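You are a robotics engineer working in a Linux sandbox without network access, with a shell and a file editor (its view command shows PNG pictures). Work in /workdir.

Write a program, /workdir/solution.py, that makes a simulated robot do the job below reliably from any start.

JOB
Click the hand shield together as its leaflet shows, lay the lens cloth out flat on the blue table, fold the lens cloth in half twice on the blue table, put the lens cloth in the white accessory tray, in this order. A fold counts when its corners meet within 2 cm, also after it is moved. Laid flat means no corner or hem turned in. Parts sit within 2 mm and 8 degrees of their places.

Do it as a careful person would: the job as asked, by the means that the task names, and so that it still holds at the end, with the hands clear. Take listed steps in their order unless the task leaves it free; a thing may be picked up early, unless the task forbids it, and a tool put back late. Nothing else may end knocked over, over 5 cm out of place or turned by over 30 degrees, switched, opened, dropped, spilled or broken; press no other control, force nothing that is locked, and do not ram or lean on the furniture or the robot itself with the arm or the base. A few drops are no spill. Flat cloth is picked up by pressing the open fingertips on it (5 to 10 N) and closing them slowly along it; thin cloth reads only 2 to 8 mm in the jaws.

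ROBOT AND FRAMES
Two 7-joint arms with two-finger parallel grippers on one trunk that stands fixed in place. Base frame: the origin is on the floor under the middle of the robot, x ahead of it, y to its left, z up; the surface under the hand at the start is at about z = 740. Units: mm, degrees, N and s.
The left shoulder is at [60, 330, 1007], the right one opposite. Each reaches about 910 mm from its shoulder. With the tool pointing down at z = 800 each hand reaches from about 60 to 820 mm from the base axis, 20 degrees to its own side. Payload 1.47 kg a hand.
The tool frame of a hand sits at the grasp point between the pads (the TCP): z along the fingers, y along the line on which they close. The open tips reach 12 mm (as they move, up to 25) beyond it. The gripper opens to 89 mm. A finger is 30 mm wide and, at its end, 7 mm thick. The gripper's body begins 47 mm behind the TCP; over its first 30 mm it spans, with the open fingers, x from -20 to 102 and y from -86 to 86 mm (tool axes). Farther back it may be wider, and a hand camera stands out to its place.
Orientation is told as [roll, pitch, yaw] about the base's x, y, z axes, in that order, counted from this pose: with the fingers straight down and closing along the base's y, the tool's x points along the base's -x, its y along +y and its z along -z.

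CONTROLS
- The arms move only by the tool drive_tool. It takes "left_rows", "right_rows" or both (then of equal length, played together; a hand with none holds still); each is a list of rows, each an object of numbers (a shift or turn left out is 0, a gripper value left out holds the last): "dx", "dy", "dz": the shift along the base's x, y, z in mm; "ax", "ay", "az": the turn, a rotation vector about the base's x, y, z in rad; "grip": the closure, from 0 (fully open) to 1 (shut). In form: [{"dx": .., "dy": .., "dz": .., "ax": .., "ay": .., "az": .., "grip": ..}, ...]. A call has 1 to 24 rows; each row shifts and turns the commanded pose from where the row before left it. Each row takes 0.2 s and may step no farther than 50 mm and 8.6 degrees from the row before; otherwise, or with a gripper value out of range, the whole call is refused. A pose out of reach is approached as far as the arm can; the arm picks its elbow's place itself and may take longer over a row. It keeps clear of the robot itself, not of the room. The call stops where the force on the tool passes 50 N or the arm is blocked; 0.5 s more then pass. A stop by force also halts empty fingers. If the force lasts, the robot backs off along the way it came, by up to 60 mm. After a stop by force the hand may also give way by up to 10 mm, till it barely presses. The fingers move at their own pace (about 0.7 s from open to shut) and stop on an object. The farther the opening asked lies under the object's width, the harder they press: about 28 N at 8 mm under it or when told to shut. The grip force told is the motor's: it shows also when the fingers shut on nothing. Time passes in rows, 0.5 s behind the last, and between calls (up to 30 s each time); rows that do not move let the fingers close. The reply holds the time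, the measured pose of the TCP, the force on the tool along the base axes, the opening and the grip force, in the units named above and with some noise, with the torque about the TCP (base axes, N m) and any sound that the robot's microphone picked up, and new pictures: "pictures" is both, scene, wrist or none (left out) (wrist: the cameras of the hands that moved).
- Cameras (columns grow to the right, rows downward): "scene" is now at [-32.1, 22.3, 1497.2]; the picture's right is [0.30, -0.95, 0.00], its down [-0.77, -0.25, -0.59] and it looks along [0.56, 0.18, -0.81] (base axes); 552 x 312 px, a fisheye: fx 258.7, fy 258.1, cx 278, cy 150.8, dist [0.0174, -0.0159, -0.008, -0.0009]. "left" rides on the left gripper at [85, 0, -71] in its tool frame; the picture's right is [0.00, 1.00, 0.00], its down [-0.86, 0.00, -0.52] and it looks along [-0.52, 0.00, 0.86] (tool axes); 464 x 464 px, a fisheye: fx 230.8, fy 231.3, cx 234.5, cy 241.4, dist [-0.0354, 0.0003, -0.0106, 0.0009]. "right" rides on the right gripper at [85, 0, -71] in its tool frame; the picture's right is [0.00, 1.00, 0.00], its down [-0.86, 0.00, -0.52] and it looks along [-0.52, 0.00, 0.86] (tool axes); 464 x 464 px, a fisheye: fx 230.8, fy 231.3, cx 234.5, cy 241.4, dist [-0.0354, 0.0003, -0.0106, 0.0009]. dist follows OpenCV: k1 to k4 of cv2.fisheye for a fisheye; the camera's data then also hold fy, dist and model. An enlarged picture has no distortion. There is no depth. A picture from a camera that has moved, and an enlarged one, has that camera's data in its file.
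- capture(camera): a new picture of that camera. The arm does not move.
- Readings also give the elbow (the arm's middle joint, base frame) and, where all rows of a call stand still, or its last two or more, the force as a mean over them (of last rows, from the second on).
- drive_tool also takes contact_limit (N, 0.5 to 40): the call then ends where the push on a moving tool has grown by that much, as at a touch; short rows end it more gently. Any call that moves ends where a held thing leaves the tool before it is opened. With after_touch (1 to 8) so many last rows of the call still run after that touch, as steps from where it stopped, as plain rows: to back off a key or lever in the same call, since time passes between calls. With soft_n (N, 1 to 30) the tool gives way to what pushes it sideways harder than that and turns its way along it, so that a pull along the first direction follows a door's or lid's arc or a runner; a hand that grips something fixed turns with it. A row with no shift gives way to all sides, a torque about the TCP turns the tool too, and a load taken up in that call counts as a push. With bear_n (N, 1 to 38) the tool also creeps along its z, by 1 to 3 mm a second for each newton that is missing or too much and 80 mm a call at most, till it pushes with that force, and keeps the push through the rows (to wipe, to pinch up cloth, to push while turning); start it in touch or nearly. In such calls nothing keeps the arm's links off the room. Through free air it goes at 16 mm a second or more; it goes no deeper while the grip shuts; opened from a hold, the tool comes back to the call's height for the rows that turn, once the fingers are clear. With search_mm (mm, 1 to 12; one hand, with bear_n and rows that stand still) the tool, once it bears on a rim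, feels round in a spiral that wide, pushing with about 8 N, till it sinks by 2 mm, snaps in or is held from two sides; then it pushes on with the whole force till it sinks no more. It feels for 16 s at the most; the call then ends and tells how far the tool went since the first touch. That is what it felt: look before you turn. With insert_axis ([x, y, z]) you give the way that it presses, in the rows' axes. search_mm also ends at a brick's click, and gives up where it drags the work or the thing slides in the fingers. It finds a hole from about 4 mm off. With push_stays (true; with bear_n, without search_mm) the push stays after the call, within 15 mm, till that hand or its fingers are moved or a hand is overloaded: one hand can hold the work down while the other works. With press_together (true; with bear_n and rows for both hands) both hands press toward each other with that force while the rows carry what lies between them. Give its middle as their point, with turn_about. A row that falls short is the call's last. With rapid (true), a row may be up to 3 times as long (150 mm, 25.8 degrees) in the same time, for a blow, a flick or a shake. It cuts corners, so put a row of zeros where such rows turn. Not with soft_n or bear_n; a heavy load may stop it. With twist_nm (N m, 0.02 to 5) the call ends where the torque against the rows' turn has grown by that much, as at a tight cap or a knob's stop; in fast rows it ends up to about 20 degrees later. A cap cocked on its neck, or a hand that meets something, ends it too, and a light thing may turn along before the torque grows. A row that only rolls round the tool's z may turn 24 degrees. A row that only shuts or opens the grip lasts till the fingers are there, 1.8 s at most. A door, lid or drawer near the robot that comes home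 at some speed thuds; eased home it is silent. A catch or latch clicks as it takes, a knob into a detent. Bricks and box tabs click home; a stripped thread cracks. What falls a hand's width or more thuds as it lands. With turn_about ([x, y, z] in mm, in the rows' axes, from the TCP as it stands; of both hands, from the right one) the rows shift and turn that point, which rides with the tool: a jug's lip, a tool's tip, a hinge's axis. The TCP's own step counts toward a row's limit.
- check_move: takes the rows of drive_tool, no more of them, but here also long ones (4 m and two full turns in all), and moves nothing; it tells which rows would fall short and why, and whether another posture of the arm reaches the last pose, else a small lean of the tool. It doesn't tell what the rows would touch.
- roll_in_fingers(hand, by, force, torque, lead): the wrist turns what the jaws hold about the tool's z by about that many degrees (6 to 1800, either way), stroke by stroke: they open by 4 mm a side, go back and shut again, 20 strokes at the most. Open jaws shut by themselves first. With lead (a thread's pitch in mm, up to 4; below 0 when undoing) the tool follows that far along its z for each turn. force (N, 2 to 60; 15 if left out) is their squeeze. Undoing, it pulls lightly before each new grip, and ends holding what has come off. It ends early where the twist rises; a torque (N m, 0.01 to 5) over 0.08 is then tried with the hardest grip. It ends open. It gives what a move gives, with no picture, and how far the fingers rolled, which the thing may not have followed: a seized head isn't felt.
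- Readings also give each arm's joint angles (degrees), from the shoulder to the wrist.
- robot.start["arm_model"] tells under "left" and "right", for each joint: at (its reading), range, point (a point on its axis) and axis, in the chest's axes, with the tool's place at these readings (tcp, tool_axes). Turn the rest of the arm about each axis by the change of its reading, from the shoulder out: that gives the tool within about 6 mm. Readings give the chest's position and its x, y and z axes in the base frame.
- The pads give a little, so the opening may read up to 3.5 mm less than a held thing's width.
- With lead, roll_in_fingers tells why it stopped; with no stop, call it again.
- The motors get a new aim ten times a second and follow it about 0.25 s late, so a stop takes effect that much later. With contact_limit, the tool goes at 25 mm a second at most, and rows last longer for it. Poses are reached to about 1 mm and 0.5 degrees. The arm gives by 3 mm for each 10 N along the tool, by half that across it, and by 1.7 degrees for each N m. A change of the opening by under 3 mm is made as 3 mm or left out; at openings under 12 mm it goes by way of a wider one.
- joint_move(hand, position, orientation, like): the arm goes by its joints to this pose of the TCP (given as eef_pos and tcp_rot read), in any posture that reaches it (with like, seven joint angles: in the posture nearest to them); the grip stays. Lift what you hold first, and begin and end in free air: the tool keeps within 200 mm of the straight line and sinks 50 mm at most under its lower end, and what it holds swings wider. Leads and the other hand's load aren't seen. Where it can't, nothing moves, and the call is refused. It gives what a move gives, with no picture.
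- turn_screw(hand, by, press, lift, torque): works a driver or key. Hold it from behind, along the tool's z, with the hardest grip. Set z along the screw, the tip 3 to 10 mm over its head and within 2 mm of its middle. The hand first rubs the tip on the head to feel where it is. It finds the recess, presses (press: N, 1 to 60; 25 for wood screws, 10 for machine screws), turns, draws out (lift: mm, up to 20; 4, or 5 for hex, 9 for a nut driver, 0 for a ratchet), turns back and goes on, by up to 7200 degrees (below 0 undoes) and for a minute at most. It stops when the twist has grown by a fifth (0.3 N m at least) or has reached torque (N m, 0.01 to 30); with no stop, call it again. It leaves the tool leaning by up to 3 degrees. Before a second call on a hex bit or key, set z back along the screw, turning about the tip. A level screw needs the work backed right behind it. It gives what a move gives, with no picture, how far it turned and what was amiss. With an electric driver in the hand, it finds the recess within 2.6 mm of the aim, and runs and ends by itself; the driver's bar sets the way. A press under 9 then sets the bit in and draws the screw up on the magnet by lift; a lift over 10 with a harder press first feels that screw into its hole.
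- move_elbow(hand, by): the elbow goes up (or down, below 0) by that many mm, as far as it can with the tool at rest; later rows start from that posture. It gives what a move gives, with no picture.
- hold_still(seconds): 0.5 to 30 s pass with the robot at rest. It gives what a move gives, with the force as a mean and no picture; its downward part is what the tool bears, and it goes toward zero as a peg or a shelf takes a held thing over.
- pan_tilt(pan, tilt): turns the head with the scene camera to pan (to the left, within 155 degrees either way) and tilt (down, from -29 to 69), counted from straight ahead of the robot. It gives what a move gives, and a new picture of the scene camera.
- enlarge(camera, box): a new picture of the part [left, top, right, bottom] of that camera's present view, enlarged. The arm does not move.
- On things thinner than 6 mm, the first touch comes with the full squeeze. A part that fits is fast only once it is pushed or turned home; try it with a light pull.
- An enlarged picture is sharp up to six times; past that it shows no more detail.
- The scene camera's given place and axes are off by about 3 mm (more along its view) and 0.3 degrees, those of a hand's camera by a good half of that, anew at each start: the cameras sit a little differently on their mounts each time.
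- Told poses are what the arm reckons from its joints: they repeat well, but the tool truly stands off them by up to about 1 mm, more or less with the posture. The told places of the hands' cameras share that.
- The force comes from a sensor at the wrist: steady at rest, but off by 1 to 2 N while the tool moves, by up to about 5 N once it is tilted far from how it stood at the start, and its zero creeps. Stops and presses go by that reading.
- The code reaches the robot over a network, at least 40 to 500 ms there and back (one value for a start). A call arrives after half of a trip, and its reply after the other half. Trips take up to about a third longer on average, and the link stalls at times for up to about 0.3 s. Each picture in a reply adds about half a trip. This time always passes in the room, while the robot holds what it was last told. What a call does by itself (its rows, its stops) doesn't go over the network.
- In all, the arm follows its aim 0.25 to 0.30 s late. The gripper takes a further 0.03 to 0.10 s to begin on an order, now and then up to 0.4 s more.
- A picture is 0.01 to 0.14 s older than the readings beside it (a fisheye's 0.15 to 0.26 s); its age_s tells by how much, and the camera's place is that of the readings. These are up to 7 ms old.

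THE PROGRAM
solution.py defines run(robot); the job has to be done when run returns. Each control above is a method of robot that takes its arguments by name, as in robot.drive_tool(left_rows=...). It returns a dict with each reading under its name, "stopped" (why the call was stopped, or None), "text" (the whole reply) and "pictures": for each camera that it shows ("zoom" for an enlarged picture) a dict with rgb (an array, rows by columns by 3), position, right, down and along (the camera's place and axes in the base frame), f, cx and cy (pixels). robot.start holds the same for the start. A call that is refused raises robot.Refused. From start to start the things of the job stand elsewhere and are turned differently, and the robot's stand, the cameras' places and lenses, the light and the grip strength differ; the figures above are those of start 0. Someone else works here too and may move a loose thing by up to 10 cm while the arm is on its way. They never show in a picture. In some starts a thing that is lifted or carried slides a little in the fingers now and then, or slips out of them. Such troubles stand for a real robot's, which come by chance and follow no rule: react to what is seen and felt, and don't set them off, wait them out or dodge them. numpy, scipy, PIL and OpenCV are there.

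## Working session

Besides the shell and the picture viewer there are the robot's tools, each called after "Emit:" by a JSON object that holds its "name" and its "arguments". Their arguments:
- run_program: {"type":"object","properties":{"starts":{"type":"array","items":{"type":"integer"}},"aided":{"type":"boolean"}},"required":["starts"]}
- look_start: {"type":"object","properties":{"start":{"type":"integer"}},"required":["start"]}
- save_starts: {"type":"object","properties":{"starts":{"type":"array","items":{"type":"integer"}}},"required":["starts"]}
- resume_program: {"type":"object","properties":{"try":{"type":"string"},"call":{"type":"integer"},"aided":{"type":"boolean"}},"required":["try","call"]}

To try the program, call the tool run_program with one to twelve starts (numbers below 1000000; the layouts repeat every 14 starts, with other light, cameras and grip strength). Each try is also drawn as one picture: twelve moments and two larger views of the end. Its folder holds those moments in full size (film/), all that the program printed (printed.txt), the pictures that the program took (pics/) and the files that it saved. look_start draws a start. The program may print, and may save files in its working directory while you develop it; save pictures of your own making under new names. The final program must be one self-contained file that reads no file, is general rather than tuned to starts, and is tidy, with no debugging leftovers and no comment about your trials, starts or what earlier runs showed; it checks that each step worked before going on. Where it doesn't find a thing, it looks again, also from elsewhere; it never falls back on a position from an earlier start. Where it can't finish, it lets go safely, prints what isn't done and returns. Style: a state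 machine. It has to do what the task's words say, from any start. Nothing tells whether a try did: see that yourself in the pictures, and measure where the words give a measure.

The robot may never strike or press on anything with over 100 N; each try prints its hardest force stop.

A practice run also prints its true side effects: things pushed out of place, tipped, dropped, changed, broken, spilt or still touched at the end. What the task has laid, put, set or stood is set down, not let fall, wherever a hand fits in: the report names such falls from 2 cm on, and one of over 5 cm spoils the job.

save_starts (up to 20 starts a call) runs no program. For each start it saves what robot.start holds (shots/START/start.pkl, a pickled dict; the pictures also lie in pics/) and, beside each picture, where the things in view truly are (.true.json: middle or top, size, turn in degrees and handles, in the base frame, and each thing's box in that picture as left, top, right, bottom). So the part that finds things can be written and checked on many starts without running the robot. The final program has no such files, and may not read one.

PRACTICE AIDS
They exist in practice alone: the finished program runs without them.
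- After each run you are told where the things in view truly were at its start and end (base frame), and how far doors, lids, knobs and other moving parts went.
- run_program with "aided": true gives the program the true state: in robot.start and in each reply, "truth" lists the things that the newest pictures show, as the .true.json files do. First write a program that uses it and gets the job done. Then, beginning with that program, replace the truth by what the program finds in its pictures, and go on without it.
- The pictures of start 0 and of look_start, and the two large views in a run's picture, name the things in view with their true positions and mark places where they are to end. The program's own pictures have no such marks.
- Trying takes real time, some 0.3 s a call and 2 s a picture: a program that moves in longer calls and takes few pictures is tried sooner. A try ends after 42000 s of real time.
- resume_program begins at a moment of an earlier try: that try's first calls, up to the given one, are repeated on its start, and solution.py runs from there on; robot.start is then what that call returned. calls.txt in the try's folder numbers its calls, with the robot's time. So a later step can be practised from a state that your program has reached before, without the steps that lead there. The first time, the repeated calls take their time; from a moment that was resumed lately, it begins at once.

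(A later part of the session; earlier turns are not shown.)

View /workdir/pics/m.png

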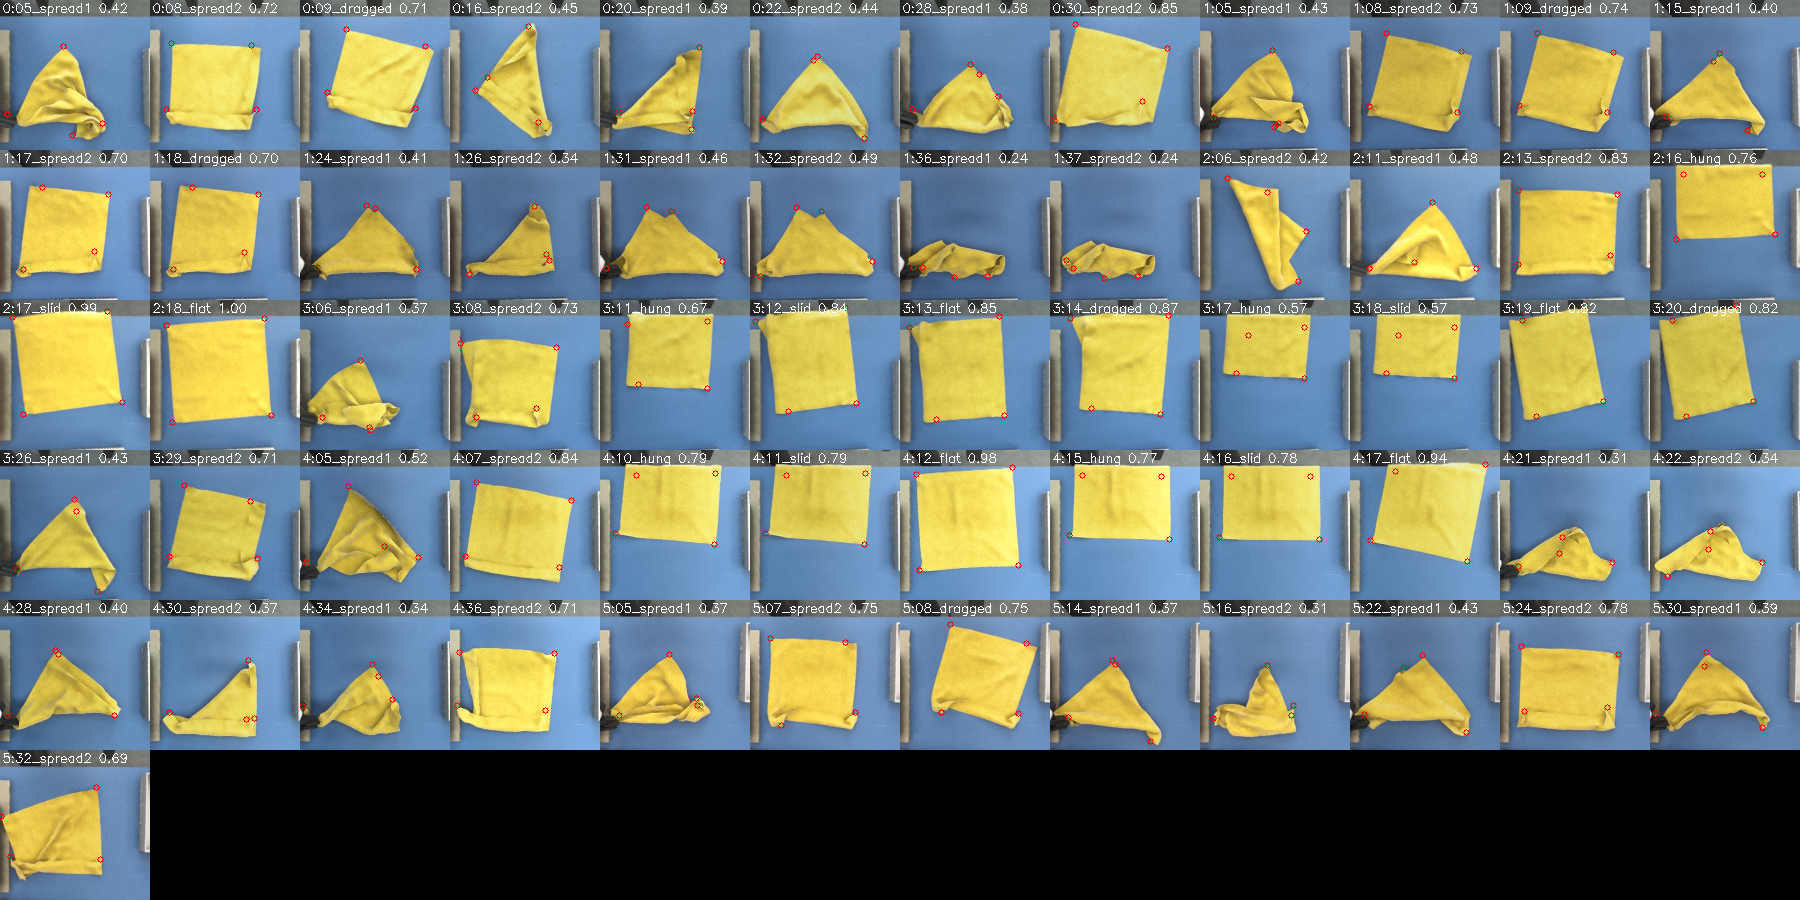

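```bash
cd /workdir; ls dev runs; wc -l dev/*.py
```

```text
dev:
base.py
chk.py
cl.py
cl2.py
cl3.py
clear.py
core.py
dbg.py
e1.py
e2.py
e3.py
e4.py
e5.py
e6.py
e7.py
e8.py
e9.py
fake.py
ident.py
ids.py
lg.sh
mk.sh
mont.py
off.py
ov.py
shape.py
t1.py

runs:
002_start1
003_start1
004_start0
004_start1
004_start10
006_start1
007_start1
007_start5
008_start1
008_start11
008_start12
008_start13
008_start15
008_start2
008_start4
008_start5
008_start7
008_start8
009_start0
009_start1
009_start10
009_start11
009_start2
009_start3
009_start4
009_start5
009_start6
009_start7
009_start8
009_start9
010_start6
011_start0
011_start1
011_start10
011_start11
011_start2
011_start3
011_start4
011_start5
011_start6
011_start7
011_start8
011_start9
012_start1
013_start0
013_start1
013_start10
013_start11
013_start2
013_start3
013_start4
013_start5
013_start6
013_start7
013_start8
013_start9
   58 dev/base.py
   11 dev/chk.py
  120 dev/cl.py
  321 dev/cl2.py
  320 dev/cl3.py
   39 dev/clear.py
  322 dev/core.py
   27 dev/dbg.py
   18 dev/e1.py
   28 dev/e2.py
   26 dev/e3.py
  107 dev/e4.py
   35 dev/e5.py
   29 dev/e6.py
   30 dev/e7.py
    8 dev/e8.py
   41 dev/e9.py
   42 dev/fake.py
   10 dev/ident.py
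    6 dev/ids.py
   14 dev/mont.py
   22 dev/off.py
   17 dev/ov.py
   68 dev/shape.py
   17 dev/t1.py
 1736 total
```

```bash
cd /workdir/dev; cat core.py dbg.py shape.py
```

```text
import math

import cv2
import numpy as np
from scipy import ndimage, optimize
from scipy.spatial.transform import Rotation

DOWN = np.diag([-1.0, 1.0, -1.0])
UP = np.array([0.0, 0.0, 1.0])
CAMERA_IN_TOOL = np.array([85.0, 0.0, -71.0])


class Trouble(Exception):
    """A step did not work."""


# ---------------------------------------------------------------- geometry

def unit(v):
    v = np.asarray(v, float)
    return v / max(np.linalg.norm(v), 1e-9)


def length(v):
    return float(np.linalg.norm(v))


def at(xy, z):
    return np.array([xy[0], xy[1], z], float)


def heading(degrees):
    return np.array([math.cos(math.radians(degrees)), math.sin(math.radians(degrees))])


def bearing(v):
    return math.degrees(math.atan2(v[1], v[0]))


def wrap(degrees, period=360.0):
    return (degrees + period / 2) % period - period / 2


def turn(axis, degrees):
    return Rotation.from_rotvec(unit(axis) * math.radians(degrees)).as_matrix()


def rotvec(matrix):
    return Rotation.from_matrix(matrix).as_rotvec()


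def tool(yaw, lean=0.0, toward=0.0):
    """Fingers down, turned by yaw, then leant so that they point toward a bearing."""
    return turn(at(heading(toward - 90), 0), lean) @ turn(UP, yaw) @ DOWN


def frame(along, closing):
    """The tool's axes from the way the fingers point and the line on which they close."""
    z = unit(along)
    y = unit(closing - z * np.dot(closing, z))
    return np.column_stack([np.cross(y, z), y, z])


def angles_of(axes):
    return [float(a) for a in Rotation.from_matrix(axes @ DOWN.T).as_euler("xyz", degrees=True)]


def grip_for(opening):
    return float(np.clip(1 - opening / 88.8, 0, 1))


# ---------------------------------------------------------------- cameras

def project(pic, points):
    d = np.asarray(points, float) - pic["position"]
    x, y, z = d @ pic["right"], d @ pic["down"], d @ pic["along"]
    if pic.get("model") == "fisheye":
        r = np.maximum(np.hypot(x, y), 1e-9)
        t = np.arctan2(r, z)
        s = t * np.polyval(np.r_[pic["dist"][::-1], 1], t * t) / r
    else:
        s = 1 / np.maximum(z, 1e-6)
    return np.stack([pic["cx"] + pic["f"] * x * s, pic["cy"] + pic.get("fy", pic["f"]) * y * s], -1)


def rays(pic, pixels):
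    pixels = np.asarray(pixels, float)
    x = (pixels[..., 0] - pic["cx"]) / pic["f"]
    y = (pixels[..., 1] - pic["cy"]) / pic.get("fy", pic["f"])
    z = np.ones_like(x)
    if pic.get("model") == "fisheye":
        r = np.maximum(np.hypot(x, y), 1e-9)
        t = r.copy()
        for _ in range(8):
            t = r / np.polyval(np.r_[pic["dist"][::-1], 1], np.minimum(t, 1.5) ** 2)
        x, y, z = x * np.sin(t) / r, y * np.sin(t) / r, np.cos(t)
    d = x[..., None] * pic["right"] + y[..., None] * pic["down"] + z[..., None] * pic["along"]
    return d / np.linalg.norm(d, axis=-1, keepdims=True)


def on_plane(pic, pixels, z):
    d = rays(pic, pixels)
    return pic["position"] + d * ((z - pic["position"][2]) / d[..., 2])[..., None]


def box_round(pic, points):
    """The part of the picture that holds these points."""
    pixels = project(pic, points)
    height, width = pic["rgb"].shape[:2]
    low = np.clip(pixels.min(0), 0, [width - 20, height - 20])
    high = np.clip(pixels.max(0), low + 20, [width, height])
    return [int(low[0]), int(low[1]), int(high[0]), int(high[1])]


def square(centre, half, z):
    return np.array([[centre[0] + a * half, centre[1] + b * half, z] for a in (-1, 0, 1) for b in (-1, 0, 1)])


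class Plan:
    """A picture redrawn on a level plane as seen from above: rows run along x, columns along y."""

    def __init__(self, pic, centre, half, z, step=1.0):
        self.pic, self.z, self.step = pic, z, step
        half = np.broadcast_to(half, 2)
        self.origin = np.asarray(centre[:2], float) - half
        i, j = np.mgrid[:int(2 * half[0] / step) + 1, :int(2 * half[1] / step) + 1]
        self.x, self.y = self.origin[0] + i * step, self.origin[1] + j * step
        pixels = project(pic, np.dstack([self.x, self.y, np.full(i.shape, z)])).astype(np.float32)
        height, width = pic["rgb"].shape[:2]
        self.seen = (pixels >= 0).all(2) & (pixels[..., 0] <= width - 1) & (pixels[..., 1] <= height - 1)
        self.rgb = cv2.remap(np.ascontiguousarray(pic["rgb"]), pixels[..., 0], pixels[..., 1], cv2.INTER_LINEAR)

    def place(self, cells):
        """Base x, y of (column, row) cells."""
        return self.origin + np.asarray(cells, float)[..., ::-1] * self.step

    def cell(self, xy):
        return ((np.asarray(xy, float)[..., :2] - self.origin) / self.step)[..., ::-1]


# ---------------------------------------------------------------- arms

class Kinematics:
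    """The arm's own model: where the tool is for given joints, and the reverse."""

    def __init__(self, model, chest, chest_axes):
        axes = np.array(chest_axes, float).T
        self.zero = np.radians(model["at"])
        self.limits = np.radians(model["range"])
        self.points = np.array(model["point"]) @ axes.T + chest
        self.axes = np.array([unit(axes @ a) for a in model["axis"]])
        self.tcp = axes @ model["tcp"] + chest
        self.tool = axes @ np.array(model["tool_axes"]).T
        self.shoulder = self.points[0]

    def forward(self, joints):
        spin, shift = np.eye(3), np.zeros(3)
        points, axes = [], []
        turns = Rotation.from_rotvec(self.axes * (joints - self.zero)[:, None]).as_matrix()
        for point, axis, step in zip(self.points, self.axes, turns):
            points.append(spin @ point + shift)
            axes.append(spin @ axis)
            shift = shift + spin @ (point - step @ point)
            spin = spin @ step
        return spin @ self.tcp + shift, spin @ self.tool, np.array(points), np.array(axes)

    def solve(self, position, axes, seed):
        """Joints near the seed that reach the pose, or None."""
        joints = np.array(seed, float)
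        for _ in range(60):
            p, r, points, joint_axes = self.forward(joints)
            error = np.r_[(position - p) / 300, rotvec(axes @ r.T)]
            if length(error) < 1e-3:
                return joints
            jacobian = np.vstack([np.cross(joint_axes, p - points).T / 300, joint_axes.T])
            step = jacobian.T @ np.linalg.solve(jacobian @ jacobian.T + 2e-3 * np.eye(6), error)
            joints = joints + step * min(1, 0.4 / max(np.abs(step).max(), 1e-9))
        return None

    def margin(self, joints):
        """Degrees left to the nearest joint limit or to the stretched elbow."""
        room = np.minimum(joints - self.limits[:, 0], self.limits[:, 1] - joints)
        return float(min(np.degrees(room).min(), np.degrees(joints[3]) - 22))

    def posture(self, position, axes):
        """Elbow-up joints for the pose, or None."""
        reach = position - self.shoulder
        first = math.radians(bearing(reach)) * self.axes[0][2]
        best = None
        for last in (-2.0, 0.0, 2.0):
            joints = self.solve(position, axes, [first, 0.3, 0, 1.7, 0, 1.2, last])
            if joints is not None:
                joints[6] = wrap(joints[6], 2 * math.pi)
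                cost = abs(joints[2]) + abs(joints[4])
                if self.margin(joints) > 0 and (best is None or cost < best[0]):
                    best = cost, joints
        return None if best is None else best[1]


class Arm:
    """One arm. It keeps track of the commanded pose, from which drive_tool's rows count."""

    def __init__(self, rig, name):
        start = rig.robot.start
        self.rig, self.name = rig, name
        self.model = Kinematics(rig.arm_model[name], np.array(start["chest position"]), start["chest axes"])
        self.sync()

    def reading(self, key):
        return self.rig.last[f"{self.name}_{key}"]

    @property
    def position(self):
        return np.array(self.reading("eef_pos"), float)

    @property
    def axes(self):
        return Rotation.from_euler("xyz", self.reading("tcp_rot"), degrees=True).as_matrix() @ DOWN

    @property
    def joints(self):
        return np.radians(self.reading("joint angles"))

    @property
    def opening(self):
        return float(self.reading("grip_width"))

    @property
    def force(self):
        return np.array(self.reading("wrist_force"), float)

    def sync(self):
        self.aim, self.aim_axes = self.position, self.axes

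    def rows(self, position=None, axes=None, opening=None, speed=240.0, count=None):
        """Rows for a straight move from the commanded pose, which is moved on to its end."""
        position = self.aim if position is None else np.asarray(position, float)
        axes = self.aim_axes if axes is None else axes
        shift, spin = position - self.aim, rotvec(axes @ self.aim_axes.T)
        count = count or max(1, math.ceil(length(shift) / (0.2 * speed)), math.ceil(length(spin) / 0.145))
        row = dict(zip(("dx", "dy", "dz", "ax", "ay", "az"), map(float, np.r_[shift, spin] / count)))
        if opening is not None:
            row["grip"] = grip_for(opening)
        self.aim, self.aim_axes = position.copy(), axes
        return [dict(row) for _ in range(count)]

    def drive(self, rows, **options):
        return self.rig.drive({self: rows}, **options)

    def move(self, position=None, axes=None, opening=None, speed=240.0, **options):
        return self.drive(self.rows(position, axes, opening, speed), **options)

    def travel(self, position, axes):
        """Go through free air to a pose, by the joints where a straight move would wind up the wrist."""
        position = np.asarray(position, float)
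        goal = self.model.posture(position, axes)
        if goal is not None and np.abs(goal - self.joints)[[2, 4]].max() < 0.8 and self.passable(position, axes):
            return self.move(position, axes)
        like = {} if goal is None else {"like": [float(a) for a in np.degrees(goal)]}
        self.rig.note(self.rig.robot.joint_move(hand=self.name, position=[float(v) for v in position],
                                                orientation=angles_of(axes), **like))
        self.aim, self.aim_axes = position.copy(), axes

    def passable(self, position, axes, joints=None, start=None):
        """The joints at the end of a straight move, if they keep off their limits on the way."""
        joints = self.joints if joints is None else joints
        first, first_axes = start or (self.aim, self.aim_axes)
        spin = rotvec(axes @ first_axes.T)
        count = max(1, math.ceil(length(position - first) / 120), math.ceil(length(spin) / 0.5))
        for s in np.arange(1, count + 1) / count:
            joints = self.model.solve(first + s * (position - first),
                                      Rotation.from_rotvec(s * spin).as_matrix() @ first_axes, joints)
            if joints is None or self.model.margin(joints) < 6:
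                return None
        return list(joints)


class Rig:
    """The robot with its two arms and its latest readings."""

    def __init__(self, robot):
        self.robot, self.last = robot, robot.start
        self.arm_model = robot.start.get("arm_model")
        self.left, self.right = Arm(self, "left"), Arm(self, "right")
        self.lenses = dict(robot.start["pictures"])

    def note(self, reply):
        self.last = {**self.last, **reply}
        return reply

    def drive(self, plan, **options):
        """Play rows for one or both arms; the reply of the last call."""
        count = max(len(rows) for rows in plan.values())
        plan = {arm: rows + [{}] * (count - len(rows)) for arm, rows in plan.items()}
        for first in range(0, count, 24):
            part = {f"{arm.name}_rows": rows[first:first + 24] for arm, rows in plan.items()}
            reply = self.note(self.robot.drive_tool(**part, **options))
            if reply["stopped"]:
                break
        for arm in plan:
            if reply["stopped"] or "bear_n" in options or "soft_n" in options or length(arm.aim - arm.position) > 12:
                arm.sync()
        return reply

    def capture(self, camera):
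        self.seen = self.robot.capture(camera=camera)
        return self.seen["pictures"][camera]

    def enlarge(self, camera, box):
        self.seen = self.robot.enlarge(camera=camera, box=box)
        return self.seen["pictures"]["zoom"]

    def lens(self, arm):
        """The data of a hand's camera where it stands now."""
        if arm.name not in self.lenses:
            self.lenses[arm.name] = self.capture(arm.name)
        r, lens = arm.axes, self.lenses[arm.name]
        return dict(lens, position=arm.position + r @ CAMERA_IN_TOOL, right=r[:, 1],
                    down=r @ [-0.856, 0, -0.517], along=r @ [-0.517, 0, 0.856])

    def close_up(self, arm, points):
        return self.enlarge(arm.name, box_round(self.lens(arm), points))
# ---- development only
import os, pickle
def truth(o, name):
    for t in o.get('truth') or []:
        if t['name'] == name: return t
def ct(o, tag=''):
    t = truth(o, 'lens cloth')
    if t: log('   cloth', tag, str(t['own_corners']).replace('.0', ''), t['top_z'], t['lies_open'])
    return t
def log(*a):
    with open('log.txt', 'a') as f: print(*a, file=f)
def keep(name, obj):
    pickle.dump(obj, open(name + '.pkl', 'wb'))
_note = Rig.note
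def _n(self, r):
    _note(self, r)
    s = 't%.1f' % r.get('t', -1)
    for a in (self.left, self.right):
        k = np.r_[a.position, a.opening, a.axes.ravel() * 50, a.force]
        if np.abs(getattr(a, '_k', 1e9) - k).max() > 1.5:
            a._k = k
            s += f" {a.name[0]} {a.reading('eef_pos')} {a.reading('tcp_rot')} F{a.reading('wrist_force')} T{a.reading('torque')} w{a.opening}/{a.reading('grasp_force')} J{[int(j) for j in a.reading('joint angles')]}".replace(', ', ',')
    known = ('t:', 'left_', 'right_', 'chest', 'head', 'pictures', 'left joints', 'right joints')
    extra = [l for l in r.get('text', '').split('\n') if not l.startswith(known)]
    log(s, str(r.get('stopped') or '')[:70], ' | '.join(l[:200] for l in extra if l != r.get('stopped')))
    return r
Rig.note = _n
TABLE = 740.0
TIP = 25.0
CLOTH = 293.0
PINCH = 32.0
OPT = {}

def yellow(rgb):
    c = cv2.GaussianBlur(rgb, (3, 3), 0).astype(float)
    r, g, b = c[..., 0], c[..., 1], c[..., 2]
    return (g - b > 0.16 * g + 4) & (g > 0.7 * r) & (r > 0.95 * g) & ((g - b > 0.36 * g) | (r > 245))

def largest(mask):
    labels, count = ndimage.label(mask)
    return labels == 1 + np.argmax(ndimage.sum(mask, labels, range(1, count + 1))) if count else mask

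class Shape:
    """The cloth's outline in a plan."""
    def __init__(self, plan, zone=True):
        self.plan = plan
        c = cv2.GaussianBlur(plan.rgb, (3, 3), 0).astype(float)
        sure = largest(ndimage.binary_opening(yellow(plan.rgb) & plan.seen & zone, iterations=2))
        pale = (c[..., 0] - c[..., 2] > 4) & (c[..., 1] > 0.7 * c[..., 0]) & plan.seen & zone
        self.mask = ndimage.binary_fill_holes(ndimage.binary_dilation(sure, iterations=int(6 / plan.step), mask=pale | sure))
        self.area = self.mask.sum() * plan.step ** 2
        if self.area < 200: raise Trouble("no cloth in view")
        self.outline = plan.place(max(cv2.findContours(self.mask.astype(np.uint8), cv2.RETR_EXTERNAL, cv2.CHAIN_APPROX_NONE)[0], key=len)[:, 0])
        self.middle = np.array([plan.x[self.mask].mean(), plan.y[self.mask].mean()])

    def extreme(self, way, near=None, radius=1e9):
        o = self.outline
        if near is not None:
            d = np.linalg.norm(o - near, axis=1)
            o = o[d <= max(radius, d.min() + 10)]
        return o[np.argmax(o @ way)]

    def inward(self, tip, radius=45):
        m = self.mask & (np.hypot(self.plan.x - tip[0], self.plan.y - tip[1]) < radius)
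        return unit([self.plan.x[m].mean() - tip[0], self.plan.y[m].mean() - tip[1]])

    def angle(self, tip, radius=45):
        m = self.mask & (np.hypot(self.plan.x - tip[0], self.plan.y - tip[1]) < radius)
        return 360 * m.sum() * self.plan.step ** 2 / (math.pi * radius ** 2)

    def foothold(self, target, opening, yaw, side=1, cover=0.92, allowed=True):
        """The place nearest to the target at which the low edges of both fingertips stand on the cloth."""
        plan = self.plan
        n = int((opening / 2 + 16) / plan.step); i, j = np.mgrid[-n:n + 1, -n:n + 1] * plan.step
        a, c = heading(yaw - 180) * side, heading(yaw + 90)
        u, v = i * a[0] + j * a[1], i * c[0] + j * c[1]
        ok = self.mask & allowed
        for s in (-1, 1):
            k = ((u >= -2) & (u <= 6) & (s * v >= opening / 2 - 2) & (s * v <= opening / 2 + 7)).astype(np.float32)
            ok &= cv2.filter2D(self.mask.astype(np.float32), -1, k / k.sum(), borderType=cv2.BORDER_CONSTANT) >= cover
        d = np.where(ok, np.hypot(plan.x - target[0], plan.y - target[1]), 1e9)
        q = np.unravel_index(np.argmin(d), d.shape)
        return np.array([plan.x[q], plan.y[q]]) if ok.any() else None

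    def corners(self):
        """Near right, near left, far left, far right."""
        slant = wrap(cv2.minAreaRect(self.outline.astype(np.float32))[2], 90)
        return [self.extreme(heading(slant + a)) for a in (-135, 135, 45, -45)]

    def bow(self, a, b):
        """How far the outline strays from the line between two of its points."""
        i, j = sorted(np.argmin(np.linalg.norm(self.outline - p, axis=1)) for p in (a, b))
        part = min(self.outline[i:j + 1], np.r_[self.outline[j:], self.outline[:i + 1]], key=len)
        way = unit(b - a)
        return float(np.abs((part - a) @ [way[1], -way[0]]).max())
```

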